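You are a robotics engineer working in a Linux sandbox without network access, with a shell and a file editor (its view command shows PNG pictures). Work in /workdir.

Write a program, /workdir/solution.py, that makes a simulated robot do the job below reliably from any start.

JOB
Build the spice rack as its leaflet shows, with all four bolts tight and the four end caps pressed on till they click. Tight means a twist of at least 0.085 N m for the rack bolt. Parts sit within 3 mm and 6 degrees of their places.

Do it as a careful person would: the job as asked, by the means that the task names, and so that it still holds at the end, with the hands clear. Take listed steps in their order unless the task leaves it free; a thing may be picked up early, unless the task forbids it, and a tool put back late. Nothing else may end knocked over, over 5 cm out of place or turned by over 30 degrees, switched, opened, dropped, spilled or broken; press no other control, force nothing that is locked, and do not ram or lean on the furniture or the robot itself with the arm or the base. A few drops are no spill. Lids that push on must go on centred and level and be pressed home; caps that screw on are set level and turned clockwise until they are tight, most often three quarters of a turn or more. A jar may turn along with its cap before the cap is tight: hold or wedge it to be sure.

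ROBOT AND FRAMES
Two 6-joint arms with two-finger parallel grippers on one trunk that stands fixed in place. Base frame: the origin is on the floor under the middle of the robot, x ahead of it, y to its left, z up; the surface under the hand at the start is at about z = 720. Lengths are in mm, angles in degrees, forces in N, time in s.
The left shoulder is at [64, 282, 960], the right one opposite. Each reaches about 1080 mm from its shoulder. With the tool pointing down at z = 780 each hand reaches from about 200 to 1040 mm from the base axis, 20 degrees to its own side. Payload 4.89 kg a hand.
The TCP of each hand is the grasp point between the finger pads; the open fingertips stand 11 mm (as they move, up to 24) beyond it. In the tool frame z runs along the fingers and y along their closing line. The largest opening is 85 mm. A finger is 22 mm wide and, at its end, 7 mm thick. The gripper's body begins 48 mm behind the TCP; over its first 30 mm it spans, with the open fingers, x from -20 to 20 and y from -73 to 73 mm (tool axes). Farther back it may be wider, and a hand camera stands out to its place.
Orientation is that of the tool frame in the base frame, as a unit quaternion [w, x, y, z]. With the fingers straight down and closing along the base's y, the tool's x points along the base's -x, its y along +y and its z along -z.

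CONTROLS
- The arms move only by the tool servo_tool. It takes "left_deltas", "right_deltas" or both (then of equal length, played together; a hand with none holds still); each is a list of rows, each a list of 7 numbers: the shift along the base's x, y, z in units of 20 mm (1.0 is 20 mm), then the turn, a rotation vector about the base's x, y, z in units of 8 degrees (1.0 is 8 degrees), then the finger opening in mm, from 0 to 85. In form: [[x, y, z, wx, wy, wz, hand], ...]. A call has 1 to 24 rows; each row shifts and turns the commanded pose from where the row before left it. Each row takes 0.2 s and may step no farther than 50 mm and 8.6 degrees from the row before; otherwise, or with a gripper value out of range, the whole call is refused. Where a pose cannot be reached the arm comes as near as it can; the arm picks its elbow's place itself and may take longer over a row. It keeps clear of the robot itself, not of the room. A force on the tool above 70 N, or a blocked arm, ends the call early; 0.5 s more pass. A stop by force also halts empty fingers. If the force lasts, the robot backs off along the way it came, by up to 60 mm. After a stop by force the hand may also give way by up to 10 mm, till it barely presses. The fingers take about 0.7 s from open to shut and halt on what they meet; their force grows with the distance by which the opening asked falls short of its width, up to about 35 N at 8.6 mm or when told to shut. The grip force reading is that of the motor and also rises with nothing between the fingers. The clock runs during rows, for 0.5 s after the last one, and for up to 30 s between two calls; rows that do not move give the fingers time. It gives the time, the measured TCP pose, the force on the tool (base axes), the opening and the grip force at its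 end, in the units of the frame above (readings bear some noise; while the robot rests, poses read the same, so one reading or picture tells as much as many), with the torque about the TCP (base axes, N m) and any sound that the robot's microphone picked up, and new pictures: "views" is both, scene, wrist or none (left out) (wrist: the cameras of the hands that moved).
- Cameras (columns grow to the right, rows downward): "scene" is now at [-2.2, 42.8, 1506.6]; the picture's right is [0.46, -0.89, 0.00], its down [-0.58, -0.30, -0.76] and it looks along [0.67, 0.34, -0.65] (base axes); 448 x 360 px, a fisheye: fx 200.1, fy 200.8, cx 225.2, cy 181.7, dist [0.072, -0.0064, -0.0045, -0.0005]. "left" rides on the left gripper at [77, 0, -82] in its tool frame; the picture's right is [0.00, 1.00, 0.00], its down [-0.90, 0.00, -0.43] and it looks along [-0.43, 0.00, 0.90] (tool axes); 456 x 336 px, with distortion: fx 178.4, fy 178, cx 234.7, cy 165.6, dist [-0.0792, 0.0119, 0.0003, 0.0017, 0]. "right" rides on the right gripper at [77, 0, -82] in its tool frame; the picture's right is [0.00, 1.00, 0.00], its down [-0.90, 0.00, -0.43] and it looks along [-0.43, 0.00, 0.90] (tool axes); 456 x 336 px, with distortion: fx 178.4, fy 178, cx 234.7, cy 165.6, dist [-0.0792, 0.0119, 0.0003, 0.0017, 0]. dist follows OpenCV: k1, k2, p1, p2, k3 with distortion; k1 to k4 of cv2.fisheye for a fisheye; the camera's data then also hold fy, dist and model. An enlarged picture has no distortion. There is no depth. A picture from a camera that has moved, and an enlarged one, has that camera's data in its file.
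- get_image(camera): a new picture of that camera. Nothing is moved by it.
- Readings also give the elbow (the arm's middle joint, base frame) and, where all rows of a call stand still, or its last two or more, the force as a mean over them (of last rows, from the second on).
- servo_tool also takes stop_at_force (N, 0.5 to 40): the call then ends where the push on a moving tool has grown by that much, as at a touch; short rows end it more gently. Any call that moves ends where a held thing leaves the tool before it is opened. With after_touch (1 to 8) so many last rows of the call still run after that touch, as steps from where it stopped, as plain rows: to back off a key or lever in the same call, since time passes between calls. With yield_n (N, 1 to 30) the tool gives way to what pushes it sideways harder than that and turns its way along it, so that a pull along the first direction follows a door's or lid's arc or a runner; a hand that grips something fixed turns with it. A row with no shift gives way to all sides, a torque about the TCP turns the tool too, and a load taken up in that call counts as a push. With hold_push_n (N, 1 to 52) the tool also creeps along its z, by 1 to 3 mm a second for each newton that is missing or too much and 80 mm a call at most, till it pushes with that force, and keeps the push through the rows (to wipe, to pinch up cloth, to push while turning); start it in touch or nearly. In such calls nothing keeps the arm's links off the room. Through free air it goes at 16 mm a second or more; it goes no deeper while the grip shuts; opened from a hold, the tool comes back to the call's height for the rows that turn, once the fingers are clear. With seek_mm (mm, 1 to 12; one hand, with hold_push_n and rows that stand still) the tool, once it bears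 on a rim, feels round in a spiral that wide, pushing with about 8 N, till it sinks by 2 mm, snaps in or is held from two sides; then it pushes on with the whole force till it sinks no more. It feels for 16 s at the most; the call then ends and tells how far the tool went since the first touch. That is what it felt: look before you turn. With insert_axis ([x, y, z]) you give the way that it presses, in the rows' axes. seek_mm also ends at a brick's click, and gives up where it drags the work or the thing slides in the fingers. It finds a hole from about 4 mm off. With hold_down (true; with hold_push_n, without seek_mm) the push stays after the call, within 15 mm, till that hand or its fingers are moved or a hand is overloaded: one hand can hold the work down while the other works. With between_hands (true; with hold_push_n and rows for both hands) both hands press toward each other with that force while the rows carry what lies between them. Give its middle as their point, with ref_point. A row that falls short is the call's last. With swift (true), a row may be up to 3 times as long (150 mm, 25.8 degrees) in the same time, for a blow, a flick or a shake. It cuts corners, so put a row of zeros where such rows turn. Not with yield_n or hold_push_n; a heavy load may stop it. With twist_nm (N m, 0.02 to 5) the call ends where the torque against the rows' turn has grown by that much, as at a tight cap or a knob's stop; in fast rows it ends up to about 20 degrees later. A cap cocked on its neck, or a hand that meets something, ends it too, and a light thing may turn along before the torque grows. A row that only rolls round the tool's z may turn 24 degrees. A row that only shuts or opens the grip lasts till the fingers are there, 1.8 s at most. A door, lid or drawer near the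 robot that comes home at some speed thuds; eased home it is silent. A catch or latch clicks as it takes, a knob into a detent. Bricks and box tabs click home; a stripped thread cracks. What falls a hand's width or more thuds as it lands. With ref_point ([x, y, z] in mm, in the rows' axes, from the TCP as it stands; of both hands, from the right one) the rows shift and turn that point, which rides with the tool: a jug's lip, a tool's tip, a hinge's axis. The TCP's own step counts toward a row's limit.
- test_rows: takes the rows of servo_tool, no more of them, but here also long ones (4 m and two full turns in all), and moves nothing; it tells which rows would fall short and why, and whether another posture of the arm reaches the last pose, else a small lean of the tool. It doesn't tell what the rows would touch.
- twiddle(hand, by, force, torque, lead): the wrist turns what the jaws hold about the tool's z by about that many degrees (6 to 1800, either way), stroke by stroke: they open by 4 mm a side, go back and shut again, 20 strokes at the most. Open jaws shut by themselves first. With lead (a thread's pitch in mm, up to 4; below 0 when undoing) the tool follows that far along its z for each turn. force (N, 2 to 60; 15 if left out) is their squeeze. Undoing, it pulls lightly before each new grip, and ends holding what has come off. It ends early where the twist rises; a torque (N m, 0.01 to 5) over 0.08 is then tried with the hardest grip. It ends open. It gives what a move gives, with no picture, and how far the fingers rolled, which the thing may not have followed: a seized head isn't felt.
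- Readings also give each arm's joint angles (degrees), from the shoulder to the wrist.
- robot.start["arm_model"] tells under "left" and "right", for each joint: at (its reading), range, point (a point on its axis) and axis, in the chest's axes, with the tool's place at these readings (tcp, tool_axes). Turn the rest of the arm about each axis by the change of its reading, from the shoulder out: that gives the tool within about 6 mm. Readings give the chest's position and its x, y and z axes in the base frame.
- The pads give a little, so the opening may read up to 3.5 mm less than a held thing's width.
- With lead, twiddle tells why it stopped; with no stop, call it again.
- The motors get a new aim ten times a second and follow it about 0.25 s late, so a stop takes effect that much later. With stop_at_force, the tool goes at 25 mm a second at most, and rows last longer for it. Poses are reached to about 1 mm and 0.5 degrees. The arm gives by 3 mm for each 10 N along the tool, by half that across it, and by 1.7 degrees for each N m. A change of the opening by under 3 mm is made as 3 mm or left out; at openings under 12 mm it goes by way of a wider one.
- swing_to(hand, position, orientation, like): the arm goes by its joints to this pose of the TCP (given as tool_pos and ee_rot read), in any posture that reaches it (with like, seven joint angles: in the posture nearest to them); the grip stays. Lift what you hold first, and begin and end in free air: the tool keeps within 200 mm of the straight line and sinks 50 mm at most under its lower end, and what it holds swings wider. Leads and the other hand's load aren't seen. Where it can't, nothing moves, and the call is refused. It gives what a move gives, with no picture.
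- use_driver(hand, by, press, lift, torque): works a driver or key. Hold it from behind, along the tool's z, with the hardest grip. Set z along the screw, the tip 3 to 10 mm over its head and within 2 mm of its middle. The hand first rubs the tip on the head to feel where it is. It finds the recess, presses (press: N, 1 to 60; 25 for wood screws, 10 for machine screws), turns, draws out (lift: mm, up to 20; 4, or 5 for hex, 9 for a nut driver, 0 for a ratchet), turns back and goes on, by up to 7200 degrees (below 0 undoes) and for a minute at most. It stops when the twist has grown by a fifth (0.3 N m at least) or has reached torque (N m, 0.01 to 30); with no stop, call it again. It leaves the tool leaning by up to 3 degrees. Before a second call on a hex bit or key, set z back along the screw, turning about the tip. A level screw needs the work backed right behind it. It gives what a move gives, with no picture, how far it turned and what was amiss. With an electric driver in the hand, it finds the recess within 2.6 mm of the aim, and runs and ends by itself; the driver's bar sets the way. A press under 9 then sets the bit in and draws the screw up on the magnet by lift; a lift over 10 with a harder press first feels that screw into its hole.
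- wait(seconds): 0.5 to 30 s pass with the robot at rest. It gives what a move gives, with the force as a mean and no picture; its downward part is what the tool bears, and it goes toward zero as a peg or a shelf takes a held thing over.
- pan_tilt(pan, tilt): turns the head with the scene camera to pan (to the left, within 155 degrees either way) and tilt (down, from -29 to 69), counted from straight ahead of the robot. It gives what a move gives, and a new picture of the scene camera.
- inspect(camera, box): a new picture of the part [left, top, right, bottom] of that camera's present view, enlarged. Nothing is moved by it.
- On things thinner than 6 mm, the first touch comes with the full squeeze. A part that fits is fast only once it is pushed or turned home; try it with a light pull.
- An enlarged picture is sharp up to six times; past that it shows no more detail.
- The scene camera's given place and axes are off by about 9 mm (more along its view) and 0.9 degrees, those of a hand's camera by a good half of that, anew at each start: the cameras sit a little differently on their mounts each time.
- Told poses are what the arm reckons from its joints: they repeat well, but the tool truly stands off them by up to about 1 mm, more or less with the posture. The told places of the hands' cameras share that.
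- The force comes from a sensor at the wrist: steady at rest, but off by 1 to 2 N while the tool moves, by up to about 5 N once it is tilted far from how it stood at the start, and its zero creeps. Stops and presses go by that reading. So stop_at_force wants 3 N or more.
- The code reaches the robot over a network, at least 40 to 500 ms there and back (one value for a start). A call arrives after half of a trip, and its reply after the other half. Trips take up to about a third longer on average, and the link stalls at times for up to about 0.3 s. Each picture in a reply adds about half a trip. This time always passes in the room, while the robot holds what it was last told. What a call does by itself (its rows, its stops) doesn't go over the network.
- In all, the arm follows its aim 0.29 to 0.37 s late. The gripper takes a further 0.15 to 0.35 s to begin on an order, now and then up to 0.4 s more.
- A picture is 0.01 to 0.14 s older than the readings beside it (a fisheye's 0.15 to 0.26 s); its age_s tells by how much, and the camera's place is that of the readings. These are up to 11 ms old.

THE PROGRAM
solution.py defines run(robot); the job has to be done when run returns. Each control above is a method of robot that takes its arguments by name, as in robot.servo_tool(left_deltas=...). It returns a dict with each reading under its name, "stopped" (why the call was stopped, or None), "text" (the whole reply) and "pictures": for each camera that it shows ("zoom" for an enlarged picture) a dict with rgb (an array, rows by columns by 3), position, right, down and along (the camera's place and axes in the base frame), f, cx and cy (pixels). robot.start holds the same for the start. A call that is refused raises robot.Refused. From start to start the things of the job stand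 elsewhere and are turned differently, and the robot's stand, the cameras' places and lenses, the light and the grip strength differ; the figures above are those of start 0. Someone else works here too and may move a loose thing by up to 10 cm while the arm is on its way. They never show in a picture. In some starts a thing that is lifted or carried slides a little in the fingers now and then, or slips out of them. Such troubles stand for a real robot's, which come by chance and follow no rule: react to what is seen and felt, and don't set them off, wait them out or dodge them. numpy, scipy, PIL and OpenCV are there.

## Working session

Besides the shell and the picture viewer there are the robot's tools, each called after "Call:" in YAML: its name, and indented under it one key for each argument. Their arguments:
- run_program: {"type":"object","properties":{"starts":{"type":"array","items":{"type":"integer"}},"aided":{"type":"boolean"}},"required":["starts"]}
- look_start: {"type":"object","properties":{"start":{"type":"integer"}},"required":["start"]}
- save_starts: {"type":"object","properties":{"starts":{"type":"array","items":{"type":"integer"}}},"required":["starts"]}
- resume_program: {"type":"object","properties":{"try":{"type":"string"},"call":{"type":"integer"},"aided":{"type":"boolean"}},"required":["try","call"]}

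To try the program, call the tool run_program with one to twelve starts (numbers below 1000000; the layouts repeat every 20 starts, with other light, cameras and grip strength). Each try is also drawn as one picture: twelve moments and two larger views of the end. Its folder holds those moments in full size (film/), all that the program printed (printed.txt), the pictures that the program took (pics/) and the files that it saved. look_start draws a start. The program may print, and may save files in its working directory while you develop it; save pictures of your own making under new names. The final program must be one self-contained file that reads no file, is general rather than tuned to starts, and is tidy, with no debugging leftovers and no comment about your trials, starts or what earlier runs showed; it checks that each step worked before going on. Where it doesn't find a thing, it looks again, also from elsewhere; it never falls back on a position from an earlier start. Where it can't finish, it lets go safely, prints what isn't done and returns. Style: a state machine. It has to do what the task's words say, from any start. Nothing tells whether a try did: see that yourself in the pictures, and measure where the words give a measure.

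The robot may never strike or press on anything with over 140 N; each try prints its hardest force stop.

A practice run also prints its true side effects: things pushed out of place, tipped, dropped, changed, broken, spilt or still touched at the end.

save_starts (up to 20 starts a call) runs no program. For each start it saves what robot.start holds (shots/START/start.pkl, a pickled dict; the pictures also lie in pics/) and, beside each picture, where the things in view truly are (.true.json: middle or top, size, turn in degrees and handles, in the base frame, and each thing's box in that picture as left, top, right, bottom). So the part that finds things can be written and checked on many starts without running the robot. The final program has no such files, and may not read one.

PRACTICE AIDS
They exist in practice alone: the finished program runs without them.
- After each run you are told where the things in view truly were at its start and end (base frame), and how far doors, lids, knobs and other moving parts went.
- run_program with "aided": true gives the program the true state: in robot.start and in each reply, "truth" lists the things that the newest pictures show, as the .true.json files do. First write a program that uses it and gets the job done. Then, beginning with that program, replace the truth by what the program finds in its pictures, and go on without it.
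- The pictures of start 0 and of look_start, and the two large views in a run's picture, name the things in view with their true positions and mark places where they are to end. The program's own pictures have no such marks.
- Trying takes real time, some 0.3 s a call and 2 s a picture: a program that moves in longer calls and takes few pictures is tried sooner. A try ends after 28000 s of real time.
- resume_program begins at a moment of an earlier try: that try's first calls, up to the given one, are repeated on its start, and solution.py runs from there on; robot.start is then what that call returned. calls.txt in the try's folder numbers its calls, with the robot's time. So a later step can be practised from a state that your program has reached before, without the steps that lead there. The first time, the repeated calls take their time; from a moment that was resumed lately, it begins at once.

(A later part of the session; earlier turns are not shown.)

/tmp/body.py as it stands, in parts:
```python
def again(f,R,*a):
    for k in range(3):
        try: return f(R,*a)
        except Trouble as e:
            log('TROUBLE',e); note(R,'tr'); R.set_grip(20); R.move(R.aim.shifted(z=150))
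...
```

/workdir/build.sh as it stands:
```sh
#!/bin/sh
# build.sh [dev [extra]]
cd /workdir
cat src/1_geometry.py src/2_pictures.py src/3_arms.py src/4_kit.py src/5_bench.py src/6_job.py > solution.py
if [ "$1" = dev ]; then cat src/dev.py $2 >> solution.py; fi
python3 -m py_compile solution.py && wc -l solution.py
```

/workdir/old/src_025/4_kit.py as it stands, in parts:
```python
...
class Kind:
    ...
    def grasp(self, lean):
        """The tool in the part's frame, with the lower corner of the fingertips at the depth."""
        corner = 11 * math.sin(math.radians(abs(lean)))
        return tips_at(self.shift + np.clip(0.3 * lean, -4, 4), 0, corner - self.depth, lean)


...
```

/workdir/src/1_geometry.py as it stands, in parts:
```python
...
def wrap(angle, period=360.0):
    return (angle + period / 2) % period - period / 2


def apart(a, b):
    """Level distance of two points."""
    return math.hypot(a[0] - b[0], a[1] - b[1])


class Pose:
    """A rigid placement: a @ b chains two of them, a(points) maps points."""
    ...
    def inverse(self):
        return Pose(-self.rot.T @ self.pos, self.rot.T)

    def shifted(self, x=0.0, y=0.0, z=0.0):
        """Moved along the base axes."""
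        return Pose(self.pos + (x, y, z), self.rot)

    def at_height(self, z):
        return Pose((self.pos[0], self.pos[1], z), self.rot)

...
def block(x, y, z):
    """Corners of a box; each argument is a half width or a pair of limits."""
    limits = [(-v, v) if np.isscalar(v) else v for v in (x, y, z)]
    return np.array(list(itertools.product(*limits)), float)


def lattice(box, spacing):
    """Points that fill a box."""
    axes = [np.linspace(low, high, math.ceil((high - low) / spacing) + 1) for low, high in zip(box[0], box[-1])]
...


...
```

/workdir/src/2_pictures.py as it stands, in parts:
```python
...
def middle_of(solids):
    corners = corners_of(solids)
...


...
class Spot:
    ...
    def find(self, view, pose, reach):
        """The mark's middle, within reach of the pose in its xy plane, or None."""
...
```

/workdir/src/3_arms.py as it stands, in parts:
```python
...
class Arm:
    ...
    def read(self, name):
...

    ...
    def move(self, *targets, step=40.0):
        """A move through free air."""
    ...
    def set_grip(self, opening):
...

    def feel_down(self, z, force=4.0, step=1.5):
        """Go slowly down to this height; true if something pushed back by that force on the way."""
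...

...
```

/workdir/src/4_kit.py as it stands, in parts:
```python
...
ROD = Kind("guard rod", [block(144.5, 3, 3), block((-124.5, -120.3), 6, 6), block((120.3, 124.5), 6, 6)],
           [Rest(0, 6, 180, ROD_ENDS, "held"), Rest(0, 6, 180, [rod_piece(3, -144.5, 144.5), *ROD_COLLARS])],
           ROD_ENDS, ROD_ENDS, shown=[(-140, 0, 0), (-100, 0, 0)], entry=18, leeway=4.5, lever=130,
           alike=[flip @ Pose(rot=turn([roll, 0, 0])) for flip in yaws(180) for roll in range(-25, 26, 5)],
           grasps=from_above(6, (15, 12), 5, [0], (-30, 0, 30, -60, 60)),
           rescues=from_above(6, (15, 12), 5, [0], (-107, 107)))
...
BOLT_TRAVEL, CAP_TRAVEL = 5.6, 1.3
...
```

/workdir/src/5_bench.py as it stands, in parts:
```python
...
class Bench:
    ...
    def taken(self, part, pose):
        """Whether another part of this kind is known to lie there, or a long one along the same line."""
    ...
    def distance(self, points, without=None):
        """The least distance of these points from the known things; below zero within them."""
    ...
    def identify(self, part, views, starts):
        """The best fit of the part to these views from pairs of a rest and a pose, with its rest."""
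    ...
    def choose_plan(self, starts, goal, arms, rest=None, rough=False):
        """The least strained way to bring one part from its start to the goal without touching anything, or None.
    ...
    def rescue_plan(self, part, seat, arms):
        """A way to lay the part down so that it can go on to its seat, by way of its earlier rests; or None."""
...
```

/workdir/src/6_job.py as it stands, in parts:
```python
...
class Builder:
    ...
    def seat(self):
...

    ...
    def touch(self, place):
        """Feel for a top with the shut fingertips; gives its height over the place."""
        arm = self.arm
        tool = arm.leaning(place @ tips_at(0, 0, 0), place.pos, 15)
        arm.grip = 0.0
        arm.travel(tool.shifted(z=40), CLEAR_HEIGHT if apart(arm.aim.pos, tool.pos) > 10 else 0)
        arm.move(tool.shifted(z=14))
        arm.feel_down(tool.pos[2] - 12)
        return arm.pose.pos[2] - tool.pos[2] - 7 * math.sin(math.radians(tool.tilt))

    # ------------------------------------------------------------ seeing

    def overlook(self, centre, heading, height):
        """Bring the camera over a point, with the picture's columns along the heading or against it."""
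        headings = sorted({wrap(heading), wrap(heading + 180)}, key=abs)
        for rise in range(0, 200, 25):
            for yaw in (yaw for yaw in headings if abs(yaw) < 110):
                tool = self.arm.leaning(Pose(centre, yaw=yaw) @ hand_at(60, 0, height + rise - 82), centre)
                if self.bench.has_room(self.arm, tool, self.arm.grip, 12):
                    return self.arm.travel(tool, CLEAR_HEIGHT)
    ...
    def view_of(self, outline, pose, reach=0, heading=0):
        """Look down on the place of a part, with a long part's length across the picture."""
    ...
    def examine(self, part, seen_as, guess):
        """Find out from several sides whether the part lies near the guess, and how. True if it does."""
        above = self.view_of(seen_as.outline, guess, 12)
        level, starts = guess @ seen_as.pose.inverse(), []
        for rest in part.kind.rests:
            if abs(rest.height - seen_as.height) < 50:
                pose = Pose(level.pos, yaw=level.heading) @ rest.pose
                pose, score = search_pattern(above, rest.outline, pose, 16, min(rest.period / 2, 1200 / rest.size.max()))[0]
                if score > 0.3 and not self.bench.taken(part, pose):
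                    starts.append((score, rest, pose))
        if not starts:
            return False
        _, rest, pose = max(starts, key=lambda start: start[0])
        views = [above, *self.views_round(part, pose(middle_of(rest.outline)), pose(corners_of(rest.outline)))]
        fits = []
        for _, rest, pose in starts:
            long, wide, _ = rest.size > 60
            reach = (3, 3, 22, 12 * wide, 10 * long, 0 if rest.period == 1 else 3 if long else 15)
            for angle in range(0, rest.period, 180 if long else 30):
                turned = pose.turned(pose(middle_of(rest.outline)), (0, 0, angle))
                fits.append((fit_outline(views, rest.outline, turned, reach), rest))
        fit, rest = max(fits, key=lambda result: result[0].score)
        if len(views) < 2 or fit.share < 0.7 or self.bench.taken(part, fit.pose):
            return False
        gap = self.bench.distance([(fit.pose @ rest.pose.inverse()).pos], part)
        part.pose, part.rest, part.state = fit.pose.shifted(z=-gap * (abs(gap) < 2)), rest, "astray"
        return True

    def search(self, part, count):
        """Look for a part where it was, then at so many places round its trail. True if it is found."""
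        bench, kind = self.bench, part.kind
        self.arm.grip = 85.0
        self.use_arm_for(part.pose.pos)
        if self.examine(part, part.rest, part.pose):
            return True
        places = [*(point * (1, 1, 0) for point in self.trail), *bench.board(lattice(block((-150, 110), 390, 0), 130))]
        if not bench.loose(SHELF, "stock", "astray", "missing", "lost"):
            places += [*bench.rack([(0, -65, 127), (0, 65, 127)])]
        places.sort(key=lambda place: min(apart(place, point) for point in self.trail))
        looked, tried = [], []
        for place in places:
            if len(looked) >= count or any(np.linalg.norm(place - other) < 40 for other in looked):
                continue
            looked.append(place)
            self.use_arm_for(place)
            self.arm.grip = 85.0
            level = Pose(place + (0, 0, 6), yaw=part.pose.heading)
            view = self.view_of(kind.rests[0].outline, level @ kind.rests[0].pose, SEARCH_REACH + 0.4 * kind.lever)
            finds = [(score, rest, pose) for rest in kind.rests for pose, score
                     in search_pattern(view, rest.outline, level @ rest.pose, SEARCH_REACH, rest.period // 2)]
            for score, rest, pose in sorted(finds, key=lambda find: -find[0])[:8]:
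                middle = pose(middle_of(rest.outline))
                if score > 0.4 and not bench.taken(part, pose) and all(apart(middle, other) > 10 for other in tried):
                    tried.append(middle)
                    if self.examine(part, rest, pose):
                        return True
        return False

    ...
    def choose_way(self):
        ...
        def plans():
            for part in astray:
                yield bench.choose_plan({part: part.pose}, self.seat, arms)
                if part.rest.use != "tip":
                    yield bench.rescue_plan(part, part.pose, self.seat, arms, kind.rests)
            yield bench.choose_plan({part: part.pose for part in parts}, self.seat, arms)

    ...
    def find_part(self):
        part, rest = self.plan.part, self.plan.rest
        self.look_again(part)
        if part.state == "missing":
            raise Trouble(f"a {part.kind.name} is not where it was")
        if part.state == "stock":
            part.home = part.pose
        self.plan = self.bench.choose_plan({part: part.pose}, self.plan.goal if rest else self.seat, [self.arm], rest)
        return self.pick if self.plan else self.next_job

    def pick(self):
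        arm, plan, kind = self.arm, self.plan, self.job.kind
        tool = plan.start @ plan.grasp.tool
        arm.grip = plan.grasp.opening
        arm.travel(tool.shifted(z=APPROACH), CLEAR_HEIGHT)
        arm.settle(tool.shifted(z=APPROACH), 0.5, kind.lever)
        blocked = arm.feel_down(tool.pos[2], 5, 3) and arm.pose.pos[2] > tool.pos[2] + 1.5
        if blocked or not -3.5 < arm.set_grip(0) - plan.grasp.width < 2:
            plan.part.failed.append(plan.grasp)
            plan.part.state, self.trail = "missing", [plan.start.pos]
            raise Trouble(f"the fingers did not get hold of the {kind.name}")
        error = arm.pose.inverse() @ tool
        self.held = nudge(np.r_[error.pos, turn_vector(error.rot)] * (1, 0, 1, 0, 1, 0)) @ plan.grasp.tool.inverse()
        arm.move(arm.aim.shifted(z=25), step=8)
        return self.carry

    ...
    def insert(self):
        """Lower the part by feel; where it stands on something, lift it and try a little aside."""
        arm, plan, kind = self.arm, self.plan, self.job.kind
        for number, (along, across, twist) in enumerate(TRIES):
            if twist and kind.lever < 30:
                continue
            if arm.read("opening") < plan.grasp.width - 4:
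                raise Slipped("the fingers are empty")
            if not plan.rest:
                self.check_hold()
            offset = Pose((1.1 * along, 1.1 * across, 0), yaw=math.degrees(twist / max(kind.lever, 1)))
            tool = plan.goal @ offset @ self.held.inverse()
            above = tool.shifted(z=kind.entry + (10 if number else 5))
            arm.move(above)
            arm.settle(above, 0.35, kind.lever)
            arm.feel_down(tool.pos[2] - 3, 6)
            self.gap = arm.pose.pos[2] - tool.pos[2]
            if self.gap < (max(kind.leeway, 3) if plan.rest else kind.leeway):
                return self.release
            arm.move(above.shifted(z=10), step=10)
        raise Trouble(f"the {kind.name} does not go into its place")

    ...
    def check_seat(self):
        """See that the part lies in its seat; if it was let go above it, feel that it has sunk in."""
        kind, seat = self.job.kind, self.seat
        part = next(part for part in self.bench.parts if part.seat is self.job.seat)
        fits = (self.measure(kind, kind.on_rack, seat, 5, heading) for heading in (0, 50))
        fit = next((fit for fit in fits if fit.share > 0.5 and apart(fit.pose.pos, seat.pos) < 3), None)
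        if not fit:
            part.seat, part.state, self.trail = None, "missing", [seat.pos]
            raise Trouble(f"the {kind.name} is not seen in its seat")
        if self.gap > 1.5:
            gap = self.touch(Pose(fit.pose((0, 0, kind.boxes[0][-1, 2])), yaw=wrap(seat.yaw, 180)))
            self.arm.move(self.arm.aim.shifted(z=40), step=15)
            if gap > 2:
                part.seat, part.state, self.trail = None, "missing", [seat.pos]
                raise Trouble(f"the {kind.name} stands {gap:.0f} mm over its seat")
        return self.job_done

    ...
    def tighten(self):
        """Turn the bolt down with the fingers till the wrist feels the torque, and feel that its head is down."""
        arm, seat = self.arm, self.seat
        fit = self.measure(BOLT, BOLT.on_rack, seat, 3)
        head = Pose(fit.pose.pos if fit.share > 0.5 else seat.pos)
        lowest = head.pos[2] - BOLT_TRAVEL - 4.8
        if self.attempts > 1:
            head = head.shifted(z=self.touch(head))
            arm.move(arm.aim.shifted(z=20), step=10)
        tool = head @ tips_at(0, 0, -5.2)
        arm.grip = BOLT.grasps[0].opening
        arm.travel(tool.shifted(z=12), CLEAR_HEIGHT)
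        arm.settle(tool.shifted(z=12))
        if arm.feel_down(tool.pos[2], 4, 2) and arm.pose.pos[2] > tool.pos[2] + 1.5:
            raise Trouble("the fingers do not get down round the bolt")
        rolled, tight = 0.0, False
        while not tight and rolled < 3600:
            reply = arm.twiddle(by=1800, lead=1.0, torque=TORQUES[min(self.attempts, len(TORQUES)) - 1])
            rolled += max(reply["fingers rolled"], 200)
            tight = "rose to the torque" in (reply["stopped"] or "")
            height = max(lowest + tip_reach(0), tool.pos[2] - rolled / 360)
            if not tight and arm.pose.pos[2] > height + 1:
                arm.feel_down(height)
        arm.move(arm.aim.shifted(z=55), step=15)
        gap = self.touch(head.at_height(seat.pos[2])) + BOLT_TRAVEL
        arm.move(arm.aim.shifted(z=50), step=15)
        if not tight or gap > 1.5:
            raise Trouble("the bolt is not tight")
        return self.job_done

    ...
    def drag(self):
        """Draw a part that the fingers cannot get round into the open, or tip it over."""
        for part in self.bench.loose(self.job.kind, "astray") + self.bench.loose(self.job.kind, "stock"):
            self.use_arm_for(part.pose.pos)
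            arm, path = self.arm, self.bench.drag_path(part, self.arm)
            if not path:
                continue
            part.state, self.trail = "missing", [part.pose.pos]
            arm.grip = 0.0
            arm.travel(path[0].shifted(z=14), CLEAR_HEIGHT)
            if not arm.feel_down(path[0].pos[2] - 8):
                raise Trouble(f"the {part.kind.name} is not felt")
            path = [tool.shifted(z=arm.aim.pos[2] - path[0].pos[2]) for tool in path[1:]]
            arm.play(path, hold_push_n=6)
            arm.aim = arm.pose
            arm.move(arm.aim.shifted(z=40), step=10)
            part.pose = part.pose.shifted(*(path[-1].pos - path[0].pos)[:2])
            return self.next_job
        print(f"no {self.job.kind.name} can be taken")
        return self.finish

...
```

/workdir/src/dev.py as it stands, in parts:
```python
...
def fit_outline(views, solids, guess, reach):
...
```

```bash
cd /workdir && cat src/3_arms.py src/dev.py src/drops2.py /tmp/sc.py; cat /tmp/pl.py; cat /tmp/mc.py
```

```text
# ---------------------------------------------------------------- arms

class Links:
    """The lengths of an arm, taken from its model, to tell how far it has to stretch."""

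    def __init__(self, start, side):
        model = start["arm_model"][side]
        point, axis, tcp = np.array(model["point"]), np.array(model["axis"]), np.array(model["tcp"])
        across = axis[1]

        def in_plane(v):
            return float(np.linalg.norm(v - across * (v @ across)))

        self.shoulder = point[0] + start["chest position"]
        self.span = in_plane(point[3] - point[1]) + in_plane(point[4] - point[3])
        self.offset = float((point[5] - point[0]) @ across)
        self.wrist = abs(float((tcp - point[5]) @ axis[5]))
        self.hand = abs(float((tcp - point[5]) @ axis[6]))

    def wrist_joints(self, pose):
        """The middles of the three wrist joints at this tool pose, from the hand back."""
        centre = pose((0, 0, -self.hand))
        x, y, _ = centre - self.shoulder
        pan = math.atan2(y, x) - math.asin(self.offset / max(math.hypot(x, y), abs(self.offset)))
        across = np.array([-math.sin(pan), math.cos(pan), 0])
        forward = np.cross(pose.rot[:, 2], across)
        bend = centre - self.wrist * forward / np.linalg.norm(forward)
        return np.array([centre, bend, bend - self.offset * across])

    def slack(self, pose):
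        """How many mm the arm could stretch beyond this tool pose."""
        return self.span - float(np.linalg.norm(self.wrist_joints(pose)[-1] - self.shoulder))


@functools.cache
def hand_points(opening):
    """Points on the outside of the hand in the tool frame; those behind the fingers stand off a little."""
    half = opening / 2
    back, along_x, along_y = np.array([
        (0, 11, half + 7), (7, 11, half + 7), (8, 11, half + 13.5), (38, 11, half + 13.5), (45, 16, half + 30),
        (65, 23, 50 + opening / 4), (95, 26, 71 + opening / 10), (115, 34, 71), (135, 46, 51), (220, 55, 55)]).T
    points = []
    for depth in (0, 4, 7, *range(8, 220, 6)):
        x, y = np.interp(depth, back, along_x), np.interp(depth, back, along_y)
        z = tip_reach(opening) - depth
        across = np.linspace(half if depth < 45 else 0, y, 3 if depth < 45 else 7)
        for side in (-1, 1):
            points += [(u, side * y, z) for u in np.linspace(-x, x, 5)]
            points += [(u, side * v, z) for u in (-x, x) for v in across[:-1]]
    camera = itertools.product(np.linspace(30, 105, 7), np.linspace(-28, 28, 5), (-68, -90, -112))
    return np.array([*points, *camera])


class Arm:
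    """One arm with its gripper and camera. Heights count from the kit's board, as this arm feels it."""

    def __init__(self, robot, side):
        self.robot, self.side = robot, side
        self.reply = robot.start
        self.links = Links(robot.start, side)
        self.lens = robot.start["pictures"][side]
        self.level = BOARD_HEIGHT
        self.mount = np.zeros(6)
        self.calibrated = False
        self.clicks = 0
        self.camera = self.pose.inverse() @ camera_pose(self.lens).shifted(z=-self.level)
        self.aim = self.pose
        self.grip = min(85.0, self.read("opening"))

    def read(self, name):
        return self.reply[f"{self.side}_{name}"]

    @property
    def pose(self):
        w, x, y, z = self.read("ee_rot")
        return Pose(self.read("tool_pos"), Rotation.from_quat([x, y, z, w]).as_matrix()).shifted(z=-self.level)

    def slack(self, pose):
        return self.links.slack(pose.shifted(z=self.level))

    def wrist_joints(self, pose):
        return self.links.wrist_joints(pose.shifted(z=self.level)) - (0, 0, self.level)

    def outward(self, point):
        way = (point - self.links.shoulder) * (1, 1, 0)
        return way / np.linalg.norm(way)

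    def leaning(self, pose, pivot, slack=20.0):
        """The pose, leant about the pivot as far as the arm needs to reach it."""
        axis = np.cross(self.outward(pose.pos), (0, 0, 1))
        for angle in range(0, 41, 2):
            leant = pose.turned(pivot, axis * angle)
            if self.slack(leant) >= slack:
                return leant
        raise Trouble(f"the {self.side} arm does not reach {np.round(pose.pos)}")

    def drawn_in(self, pose):
        """The pose, drawn toward the shoulder as far as the arm needs to reach it."""
        while self.slack(pose) < 3:
            pose = pose.shifted(*-4 * self.outward(pose.pos))
        return pose

    def play(self, poses, **options):
        """Go through these poses, one a row. Gives the reason of a stop, or None."""
        for first in range(0, len(poses), 24):
            rows = []
            for pose in poses[first:first + 24]:
                rows.append([*(pose.pos - self.aim.pos) / 20, *turn_vector(pose.rot @ self.aim.rot.T) / 8, self.grip])
                self.aim = pose
            self.reply = self.robot.servo_tool(**{f"{self.side}_deltas": np.array(rows).tolist()}, **options)
            self.clicks += bool(re.search("heard:.*(snap|click)", self.reply["text"]))
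            if stop := self.reply["stopped"]:
                self.aim = self.pose
                if "left the tool" in stop:
                    raise Slipped("the part left the fingers")
                return stop
        return None

    def line(self, targets, step):
        """Poses along straight lines; the wrist turns through yaw 0, never through 180."""
        poses, last = [], self.aim
        for target in targets:
            ends = [np.r_[p.pos, p.yaw, turn_vector(hand_at(0, 0, 0, p.yaw).rot.T @ p.rot)] for p in (last, target)]
            change = ends[1] - ends[0]
            turning = abs(change[3]) + np.linalg.norm(change[4:])
            count = max(1, math.ceil(np.linalg.norm(change[:3]) / step), math.ceil(turning / 8))
            for k in range(1, count + 1):
                v = ends[0] + change * k / count
                poses.append(self.drawn_in(Pose(v[:3], hand_at(0, 0, 0, v[3]).rot @ turn(v[4:]))))
            last = target
        return poses

    def move(self, *targets, step=40.0):
        """A move through free air."""
        for _ in range(2):
            poses = self.line(targets, step)
            if stop := self.play(poses + poses[-1:]):
                raise Trouble(f"a move was cut short: {stop}")
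            if np.linalg.norm(self.pose.pos - targets[-1].pos) < 3:
                return
            self.aim, targets = self.pose, targets[-1:]
        raise Trouble(f"the {self.side} arm did not get to {np.round(targets[-1].pos)}")

    def travel(self, target, height):
        """Up to the height, across and down to the target."""
        above = [self.drawn_in(p.at_height(height)) for p in (self.aim, target) if p.pos[2] < height - 1]
        self.move(*above, target)

    def settle(self, target, within=0.4, lever=0.0):
        """Come down to the target anew till the readings agree; the arm ignores very small orders."""
        trim = np.zeros(3)
        for _ in range(4):
            miss = (target.pos - self.pose.pos) * (1, 1, 0)
            twist = math.radians(abs(wrap(target.yaw - self.pose.yaw)))
            if np.linalg.norm(miss) <= within and twist * lever <= 1.3 * within:
                break
            trim += 0.5 * miss
            aim = target.shifted(*trim)
            self.move(Pose(aim.pos + (0, 0, 3), turn([0, 0, 1.2 if lever else 0]) @ aim.rot), aim)

        self.grip = opening
        self.play([self.aim])
        return self.read("opening")

    def feel_down(self, z, force=4.0, step=1.5):
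        """Go slowly down to this height; true if something pushed back by that force on the way."""
        return self.play(self.line([self.aim.at_height(z)], step), stop_at_force=force) is not None

    def twiddle(self, **options):
        self.reply = self.robot.twiddle(hand=self.side, **options)
        self.aim, self.grip = self.pose, min(85.0, self.read("opening"))
        return self.reply

    def look(self, points, margin):
        """An enlarged picture of the region around these points."""
        around = np.reshape(points, (-1, 1, 3)) + plane_grid(margin, margin, margin).reshape(-1, 3)
        local = (self.pose @ self.camera @ nudge(self.mount)).inverse()(around.reshape(-1, 3))
        flat = np.clip(local[:, :2] / np.maximum(local[:, 2:], 1.0), -1.6, 1.6)
        r2, (k1, k2) = (flat ** 2).sum(1, keepdims=True), self.lens["dist"][:2]
        pixels = (self.lens["cx"], self.lens["cy"]) + self.lens["f"] * flat * (1 + k1 * r2 + k2 * r2 ** 2)
        size = np.array(self.lens["rgb"].shape[1::-1])
        low, high = np.clip(pixels.min(0), 0, size), np.clip(pixels.max(0), 0, size)
        extent = size * np.clip(((high - low) / size).max(), 1 / 6, 1)
        low = np.clip((low + high - extent) / 2, 0, size - extent)
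        box = [int(round(v)) for v in (*low, *(low + extent))]
        return View(self.robot.inspect(camera=self.side, box=box)["pictures"]["zoom"], self.level, self.mount)




# ================================================================ development wrapper (never in the final file)
import pickle, time as _time, os, traceback
np.set_printoptions(precision=2, suppress=True, linewidth=200)
_LOG = open('log.txt', 'w')
_S = {'time': 0, 'truth': [], 'n': 0, 'b': None, 'state': '', 'pic': 0, 'marks': ''}
_NAMES = {'slat': 'bamboo slat', 'side frame': 'side frame', 'upper shelf': 'upper shelf', 'bolt': 'rack bolt', 'guard rod': 'guard rod', 'end cap': 'end cap'}
_MID = {'slat': -7, 'side frame': -42, 'upper shelf': 3.3, 'bolt': -8.5, 'guard rod': 0, 'end cap': -9.3}
def log(*a): print('%4.0f #%d' % (_S['time'], _S['n']), *a, file=_LOG, flush=True)
def fmt(p): return '%s h%.2f' % (p.pos, p.heading) if p is not None else 'None'
def tru(kind, pose):
    c = pose((0, 0, _MID[kind.name])) + (0, 0, 735)
    ts = [t for t in _S['truth'] if t['name'] == _NAMES[kind.name]]
    if not ts: return ''
    t = min(ts, key=lambda t: np.linalg.norm(np.array(t['centre']) - c))
    return 'T-d %s yaw %s tilt %s' % (np.round(np.array(t['centre']) - c, 1), t['yaw'], t['tilt'])
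class _Robot:
    def __init__(s, r): s.r = r; s.start = r.start; s.Refused = r.Refused
    def __getattr__(s, name):
        f = getattr(s.r, name)
        def call(**k):
            rep = f(**k); _S['n'] += 1
            _S['time'] = rep.get('time', _S['time'])
            if rep.get('truth') and name == 'inspect': _S['truth'] = rep['truth']
            if 'heard' in rep.get('text', ''): log('   ', [l for l in rep['text'].split('\n') if 'heard' in l])
            if name == 'twiddle': log('    twiddle', rep['fingers rolled'], rep['strokes'], rep['stopped'], rep[k['hand'] + '_tool_pos'], rep[k['hand'] + '_ft_force'])
            elif rep.get('stopped') and 'as much as was asked' not in rep['stopped']: log('    STOP', rep['stopped'][:150])
            if name == 'inspect':
                _S['pic'] += 1; rep['pictures']['zoom']['n'] = _S['pic']
            return rep
        return call
def _wrap(cls, name, after):
    f = getattr(cls, name)
    def g(self, *a, **k):
        before = self.held if cls is Builder else None
        r = f(self, *a, **k); after(self, r, a, before); return r
    g.__name__ = name
    setattr(cls, name, g)
_fo = fit_outline
_REC = []
def _pr(p): return (p.pos, p.rot)
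def fit_outline(views, solids, guess, reach):
    r = _fo(views, solids, guess, reach); _S['fit'] = r
    b = _S['b']; kind = b.job.kind
    rest = next((k for k, x in enumerate(kind.rests) if x.outline is solids), None)
    _REC.append(dict(pics=[v.picture['n'] for v in views], state=_S['state'], kind=kind.name, rest=rest, cams=[_pr(v.camera) for v in views], guess=_pr(guess), reach=reach, fit=_pr(r.pose), share=r.share, score=r.score, truth=tru(kind, r.pose)))
    if len(views) > 1: _S.setdefault('fits', []).append((r.score, r.share, rest))
    return r
_fm = fit_marks
def fit_marks(pairs, pose):
    r = _fm(pairs, pose); _S['marks'] = 'n%d miss %.2f' % (len(pairs), r[1]); return r
_fb = find_board
def find_board(view):
    r = _fb(view); log('board', fmt(r[0]), '%.2f' % r[1]); return r
_sp = search_pattern
def search_pattern(view, solids, guess, reach, turns):
    r = _sp(view, solids, guess, reach, turns)
    if _S['state'] != 'calibrate': log('      pattern p%d r%d' % (view.picture['n'], reach), *('%.2f%s' % (s, p.pos[:2].round()) for p, s in r[:3 if reach > 30 else 1]))
    return r
_wrap(Builder, 'survey_rack', lambda s, r, a, b: log('  rack', r, fmt(s.bench.rack), _S['marks'], 'tilt %.0f' % s.arm.pose.tilt))
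_wrap(Builder, 'measure', lambda s, r, a, b: log('  measure', a[0].name, 'p%d' % _S['pic'], fmt(a[2].inverse() @ r.pose), 'share %.2f' % r.share, tru(a[0], r.pose)))
_wrap(Builder, 'check_hold', lambda s, r, a, b: log('  hold', 'p%d' % _S['pic'], (b.inverse() @ s.held).pos, 'share %.2f' % _S['fit'].share, 'raw', (b.inverse() @ s.arm.pose.inverse() @ _S['fit'].pose).pos, tru(s.job.kind, s.arm.pose @ s.held)))
def _examined(s, r, a, b):
    best = {}
    for sc, sh, rest in sorted(_S.pop('fits', [])): best[rest] = '%.2f/%.2f' % (sc, sh)
    p = a[0]
    log('  examine p%d' % _S['pic'], r, best, *((fmt(p.pose), 'rest', p.kind.rests.index(p.rest), 'tilt %.1f' % (180 - p.pose.tilt), tru(p.kind, p.pose)) if r else (a[2].pos,)), 'cpu %.0f' % _time.process_time())
_wrap(Builder, 'examine', _examined)
_wrap(Builder, 'touch', lambda s, r, a, b: log('  touch %.2f' % r))
_wrap(Builder, 'calibrate', lambda s, r, a, b: log('  mount', s.arm.side, s.arm.mount, 'level %.2f' % s.arm.level, fmt(s.bench.board)))
def _planned(s, r, a, b):
    p = s.plan
    if not p: return log('  no plan')
    log('  plan', p.arm.side, 'o%d c%d' % (p.grasp.opening, p.grasp.cost), *('y%.0f t%.0f s%.0f' % (t.yaw, t.tilt, p.arm.slack(t)) for t in (p.start @ p.grasp.tool, p.goal @ p.grasp.tool)), *(('rest', p.part.kind.rests.index(p.rest), fmt(p.goal)) if p.rest else ()), 'cpu %.0f' % _time.process_time())
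_wrap(Builder, 'find_part', _planned)
def _feel(s, r, a, b):
    if _S['state'] in ('insert', 'set_down', 'drag'):
        log('    feel', r, 'gap %.1f' % (s.pose.pos[2] - a[0] - 3), 'o', s.read('opening'), 'F', s.read('ft_force'), 'T', s.read('torque'))
_wrap(Arm, 'feel_down', _feel)
def _settled(s, r, a, b):
    if _S['state'] == 'insert': log('    settled', (s.pose.pos - a[0].pos)[:2], '%.2f' % wrap(s.pose.yaw - a[0].yaw))
_wrap(Arm, 'settle', _settled)
def run(robot):
    r = _Robot(robot)
    b = _S['b'] = Builder(r)
    state = b.find_kit
    try:
        if 'SETUP' in globals(): state = SETUP(b) or state
        while state:
            _S['state'] = state.__name__
            if state.__name__ == 'next_job' and b.jobs:
                log('JOB', b.job.action, b.job.kind.name, b.job.seat.pos, 'attempt', b.attempts + 1)
                if 'STOP_AT' in globals() and STOP_AT(b): break
            if state.__name__ in ('drag', 'find_missing', 'find_lost', 'set_down', 'finish'): log(' ', state.__name__)
            try:
                state = (HOOK(b, state) if 'HOOK' in globals() else None) or state
                _S['state'] = state.__name__
                state = state()
            except (Trouble, robot.Refused) as trouble:
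                log('TROUBLE in', _S['state'], trouble)
                if isinstance(trouble, Slipped): log('    at', fmt(b.arm.pose), 'from', b.plan.start.pos, 'to', b.plan.goal.pos)
                state = b.after_trouble(trouble)
    except Exception:
        log(traceback.format_exc()); raise
    finally:
        pickle.dump(_REC, open('rec.pkl', 'wb'))
        log('END jobs left', len(b.jobs), 'cpu %.0f' % _time.process_time())

# random drops within the real job; tightening is skipped
_RNG = {}
def SETUP(b):
    b.jobs = [j for j in b.jobs if j.action == 'fit']
    for j in b.jobs:
        if j.spot is HEAD: j.spot, j.marks = PIN, [(x, s * 90, 148.3) for x in (17, -17) for s in (-1, 1)]
        j.drops = DROPS.get(j.kind.name, 0)
    if 'SKIP' in globals(): b.jobs = [j for k, j in enumerate(b.jobs) if not SKIP(k, j)]
def HOOK(b, state):
    if state.__name__ == 'finish' and len(b.jobs) > 1:
        log('GAVE UP', b.job.kind.name); return b.job_done
    if state.__name__ == 'carry' and b.job.drops and not b.plan.rest and b.plan.part.state == 'stock':
        rng = _RNG.setdefault('r', np.random.default_rng(int(b.bench.board.pos[0] * 100) + SEED))
        b.job.drops -= 1; a = b.arm
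        z = rng.uniform(*HEIGHTS.get(b.job.kind.name, (70, 200)))
        t = (b.plan.start @ b.plan.grasp.tool).shifted(*rng.normal(0, 1.5, 2), z)
        a.move(a.drawn_in(t))
        log('DROP', b.job.kind.name, 'from %.0f' % z, b.plan.start.pos)
        a.set_grip(min(85., b.plan.grasp.width + 6))
        b.robot.wait(seconds=1.5)
        raise Slipped('dropped on purpose')
DROPS = {'bolt': 1, 'end cap': 1, 'guard rod': 1}
HEIGHTS = {}
SEED = 1
def SKIP(k, j): return j.kind is SLAT and k > 5
exec(open('/workdir/tools/off.py').read())
import time
st=pickle.load(open('/workdir/shots/4/start.pkl','rb'))
class R: start=st
arms=[Arm(R,'right'),Arm(R,'left')]
def bench_at(c,upto):
    b=Bench(Pose((*c,0))); jobs=[j for j in leaflet() if j.action=='fit']
    for j in jobs[:upto]: b.loose(j.kind,'stock')[0].seat=j.seat
    return b,jobs[upto]
def case(c,upto,pos,h,ri):
    b,j=bench_at(c,upto); p=b.loose(j.kind,'stock')[0]; rest=j.kind.rests[ri]
    p.pose=Pose(pos,turn([0,0,h])@rest.pose.rot); p.rest=rest; p.state='astray'
    return b,j,p
if __name__=='__main__':
  for args in (((710,-20),7,(650.92,-354.87,6.2),30.1,1),((710,30),8,(701.87,-97.51,139.2),-67.4,1),((710,-20),14,(593.29,-345.75,9.25),-172.7,2)):
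    b,j,p=case(*args); print(args)
    for g in j.kind.rescues:
        for arm in arms[:1]:
            H=b.holds(arm,j.kind,p.pose,g)
            print('  ',g.tool.pos,'tilt %.0f'%g.tool.tilt,g.opening,[('y%.0f t%.0f'%((h@g.tool).yaw,(h@g.tool).tilt),'%.1f'%b.distance((h@g.tool)(hand_points(round(g.opening))),p),'%.0f'%b.distance(arm.wrist_joints(h@g.tool),p)) for c,h in H[:3]])
    for rest in j.kind.rests: print('  lay',[(q.pos.round(),round(q.heading)) for q in b.lay_downs(p,rest)][:8])
    t=time.time(); print(b.rescue_plan(p,p.pose,b.rack@j.seat,arms,j.kind.rests),time.time()-t)
exec(open('/tmp/pl.py').read().split("if __name__")[0])
import collections
rng=np.random.default_rng(int(sys.argv[2]) if len(sys.argv)>2 else 0)
CASES={'bolt':(7,1,60),'boltup':(7,2,60),'cap1':(15,1,60),'cap2':(15,2,60),'cap3':(15,3,60),'boltshelf':(8,1,0),'cap2shelf':(15,2,0),'slat':(1,0,35),'rod':(12,1,35),'frame':(3,1,70),'frame2':(4,1,70),'shelf':(5,1,25)}
C=[(710,80),(660,-20),(760,130),(760,30),(610,130),(610,-20),(810,-70),(810,80),(710,30)]
for name in sys.argv[1].split(','):
    upto,ri,sig=CASES[name]; res=collections.Counter(); t=time.time(); bad=[]
    while sum(res.values())<int(os.environ.get('N',24)):
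        c=C[rng.integers(len(C))]; b,j=bench_at(c,upto); k=j.kind; ps=b.loose(k,'stock'); p=ps[rng.integers(len(ps))]; rest=k.rests[ri]
        xy=p.home.pos[:2]+rng.normal(0,sig,2) if sig else np.array(c)+rng.uniform((-35,-145),(35,145))
        h=rng.uniform(0,360) if k.lever<60 else p.home.heading+rng.normal(0,10)
        ok=False
        for z in ((-15,0,6,8,10.4,16,22) if sig else (133,152)):
            pose=Pose((*xy,z),yaw=h)@rest.pose; P=pose(k.points); P[:,2]=np.maximum(P[:,2],z+.5)
            if b.distance(P,p)>0: ok=b.distance(P-(0,0,1.5),p)<0 and (k.lever>30 or b.distance([(*xy,z-1)],p)<0); break
        if not ok: continue
        p.pose,p.rest,p.state=pose,rest,'astray'; seat=b.rack@j.seat
        A=arms if upto>4 else arms[1:]
        plan=b.choose_plan({p:pose},seat,A); r='direct'
        if not plan and rest.use!='tip':
            plan=b.rescue_plan(p,seat,A); r='rest%d%s'%(k.rests.index(plan.rest),'r' if plan.grasp.rough else '') if plan else ''
        if not plan:
            r='drag' if b.drag_path(p,max(A,key=lambda a:min(a.slack(hand_at(*pose.pos)),120))) else 'NONE'; bad.append((r,c,(xy-c).round().tolist(),z,round(h)))
        res[r]+=1
    print(name,dict(res),'%.0fs'%(time.time()-t),*bad[:8],sep='\n    ' if bad else ' ')
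```

```bash
cd /workdir && python3 - <<'EOF'
p='src/6_job.py'; s=open(p).read()
def rep(a,b):
    global s
    assert s.count(a)==1,(s.count(a),a); s=s.replace(a,b)
rep('''        fits = []
        for _, rest, pose in starts:
            long, wide, _ = rest.size > 60
            reach = (3, 3, 22, 12 * wide, 10 * long, 0 if rest.period == 1 else 3 if long else 15)
            for angle in range(0, rest.period, 180 if long else 30):
                turned = pose.turned(pose(middle_of(rest.outline)), (0, 0, angle))
                fits.append((fit_outline(views, rest.outline, turned, reach), rest))
        fit, rest = max(fits, key=lambda result: result[0].score)
        if len(views) < 2 or fit.share < 0.7 or self.bench.taken(part, fit.pose):
            return False
        gap = self.bench.distance([(fit.pose @ rest.pose.inverse()).pos], part)
        part.pose, part.rest, part.state = fit.pose.shifted(z=-gap * (abs(gap) < 2)), rest, "astray"
        return True
''','''        fit, rest = self.bench.identify(part, views, [start[1:] for start in starts])
        if len(views) < 2 or fit.share < 0.9 - 0.07 * len(views):
            return False
        ground = fit.pose @ rest.pose.inverse()
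        gap = self.bench.distance([ground.pos], part)
        rise = -gap if abs(gap) < 2 and ground.tilt > 172 else 0
        if part.kind is ROD:
            rise = self.touch(Pose(fit.pose.pos + (0, 0, 3), yaw=wrap(fit.pose.heading, 180)))
            if rise < -11:
                return False
        part.pose, part.rest, part.state = fit.pose.shifted(z=rise), rest, "astray"
        return True
''')
rep('''        arm.feel_down(tool.pos[2] - 12)
        return arm.pose.pos[2] - tool.pos[2] - 7 * math.sin(math.radians(tool.tilt))
''','''        arm.feel_down(tool.pos[2] - 12)
        return arm.pose.pos[2] - tool.pos[2] - 7 * math.sin(math.radians(tool.tilt))
''')
rep('''        places = [*(point * (1, 1, 0) for point in self.trail), *bench.board(lattice(block((-150, 110), 390, 0), 130))]
''','''        places = [*(point * (1, 1, 0) for point in self.trail), *bench.board(lattice(block((-260, 130), 520, 0), 130))]
''')
rep('''            for score, rest, pose in sorted(finds, key=lambda find: -find[0])[:8]:
                middle = pose(middle_of(rest.outline))
                if score > 0.4 and not bench.taken(part, pose) and all(apart(middle, other) > 10 for other in tried):
                    tried.append(middle)
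''','''            finds = [find for find in finds if find[0] > 0.4 and not bench.taken(part, find[2])]
            for _, rest, pose in sorted(finds, key=lambda find: -find[0])[:8]:
                middle = pose(middle_of(rest.outline))
                if all(apart(middle, other) > 10 for other in tried):
                    tried.append(middle)
''')
rep('''bench.rescue_plan(part, part.pose, self.seat, arms, kind.rests)''','''bench.rescue_plan(part, self.seat, arms)''')
rep('''        self.plan = self.bench.choose_plan({part: part.pose}, self.plan.goal if rest else self.seat, [self.arm], rest)
''','''        goal = self.plan.goal if rest else self.seat
        self.plan = self.bench.choose_plan({part: part.pose}, goal, [self.arm], rest, rest is part.rest)
''')
rep('''not -3.5 < arm.set_grip(0) - plan.grasp.width < 2:''','''not plan.grasp.least < arm.set_grip(0) < plan.grasp.width + 2:''')
rep('''< plan.grasp.width - 4:''','''< plan.grasp.least:''')
rep('''arm.feel_down(tool.pos[2] - 3, 6)''','''arm.feel_down(tool.pos[2] - 10, 6)''')
rep('''        if self.gap > 1.5:
            gap = self.touch''','''        if not -2 < self.gap < 1.5:
            gap = self.touch''')
rep('''            part.state, self.trail = "missing", [part.pose.pos]
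            arm.grip = 0.0
''','''            part.state, part.drags, self.trail = "missing", part.drags + 1, [part.pose.pos]
            arm.grip = 0.0
''')
open(p,'w').write(s)
p='src/dev.py'; s=open(p).read()
rep("a[0] - 3)","a[0] - 10)")
open(p,'w').write(s)
EOF
./build.sh; cat tools/off.py; grep -n "gap" runs/026*/*/log.txt 2>/dev/null | head -5; ls; ls runs 2>/dev/null | tail -5
```

```text
1600 solution.py
"""offline helpers"""
import json,glob,pickle,sys,os
for f in ('1_geometry','2_pictures','3_arms','4_kit','5_bench','6_job'): exec(open('/workdir/src/%s.py'%f).read())
np.set_printoptions(precision=2,suppress=True,linewidth=200)
KINDS={k.name:k for k in (SLAT,FRAME,SHELF,BOLT,ROD,CAP)}
def load(f):
    p=json.load(open(f+'.json')); p={k:(np.array(v) if isinstance(v,list) else v) for k,v in p.items()}
    p['rgb']=cv2.imread(f+'.png')[...,::-1].copy(); return p
def zooms(run): return sorted((f[:-4] for f in glob.glob(run+'/pics/*_zoom.png')),key=lambda f:int(os.path.basename(f).split('_')[0]))
def recs(run):
    z=zooms(run); out=pickle.load(open(run+'/rec.pkl','rb'))
    for r in out:
        if 'pic' in r: r['pics']=[r['pic']]; r['cams']=[r['cam']]
        r['files']=[z[p-1] for p in r['pics']]; r['run']=run
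    return out
def views_of(r):
    out=[]
    for f,c in zip(r['files'],r['cams']):
        v=View(load(f),735.); v.camera=Pose(*c); out.append(v)
    return out
def solids_of(r):
    k=KINDS[r['kind']]; return k.on_rack if r.get('rest') is None else k.rests[r['rest']].outline
def overlay(view,solids,pose,text='',s=1.0,gamma=.7):
    im=(255*(view.picture['rgb']/255.)**gamma).astype(np.uint8); im=cv2.resize(im,None,fx=s,fy=s)
    for _,_,px,_ in edges_of(view,solids,pose):
        for u in (px+.5)*s-.5: cv2.circle(im,(int(u[0]*16),int(u[1]*16)),14,(255,0,0),-1,cv2.LINE_AA,4)
    cv2.putText(im,text,(2,12),0,.42,(255,255,0)); return im
def sheet(ims,cols,out='/tmp/m.png'):
    w=max(i.shape[1] for i in ims); rows=[]
    for k in range(0,len(ims),cols):
        h=max(i.shape[0] for i in ims[k:k+cols]); R=np.zeros((h+2,(w+2)*cols,3),np.uint8)
        for j,i in enumerate(ims[k:k+cols]): R[:i.shape[0],j*(w+2):j*(w+2)+i.shape[1]]=i
        rows.append(R)
    cv2.imwrite(out,np.vstack(rows)[...,::-1])
__pycache__
build.sh
old
pics
runs
shots
solution.py
src
start0
tools
026_start9
027_start17
027_start7
028_start24
028_start32
```

```bash
cd /workdir && python3 - <<'EOF'
p='src/6_job.py'; s=open(p).read()
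def rep(a,b):
    global s
    assert s.count(a)==1,(s.count(a),a); s=s.replace(a,b)
rep('''    # ------------------------------------------------------------ seeing
''','''    def gauge(self, place):
        """Touch a top and lift the fingers off it again."""
        gap = self.touch(place)
        self.arm.move(self.arm.aim.shifted(z=40), step=15)
        return gap

    # ------------------------------------------------------------ seeing
''')
rep("rise = self.touch(Pose(fit","rise = self.gauge(Pose(fit")
rep('''            gap = self.touch(Pose(fit.pose((0, 0, kind.boxes[0][-1, 2])), yaw=wrap(seat.yaw, 180)))
            self.arm.move(self.arm.aim.shifted(z=40), step=15)
''','''            gap = self.gauge(Pose(fit.pose((0, 0, kind.boxes[0][-1, 2])), yaw=wrap(seat.yaw, 180)))
''')
rep('''            head = head.shifted(z=self.touch(head))
            arm.move(arm.aim.shifted(z=20), step=10)
''','''            head = head.shifted(z=self.gauge(head))
''')
rep('''        gap = self.touch(head.at_height(seat.pos[2])) + BOLT_TRAVEL
        arm.move(arm.aim.shifted(z=50), step=15)
''','''        gap = self.gauge(head.at_height(seat.pos[2])) + BOLT_TRAVEL
''')
rep('''        above = self.view_of(seen_as.outline, guess, 12)
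''','''        self.arm.grip = 85.0
        above = self.view_of(seen_as.outline, guess, 12)
''')
rep('''        bench, kind = self.bench, part.kind
        self.arm.grip = 85.0
''','''        bench, kind = self.bench, part.kind
''')
open(p,'w').write(s)
EOF
ls runs/028_start24 runs/028_start24/film | head -30; python3 - <<'EOF'
import cv2,glob,numpy as np
ims=[cv2.resize(cv2.imread(f'/workdir/shots/{k}/pics/000_scene.png'),None,fx=1.4,fy=1.4) for k in (4,6,9,13)]
cv2.imwrite('/tmp/m.png',np.vstack([np.hstack(ims[:2]),np.hstack(ims[2:])]))
EOF
```

```text
runs/028_start24:
calls.txt
film
film.png
log.txt
pics
printed.txt
rec.pkl
solution.py

runs/028_start24/film:
00_0s.png
01_43s.png
02_91s.png
03_153s.png
04_242s.png
05_378s.png
06_609s.png
07_760s.png
08_939s.png
09_1159s.png
10_1434s.png
11_1707s.png
```

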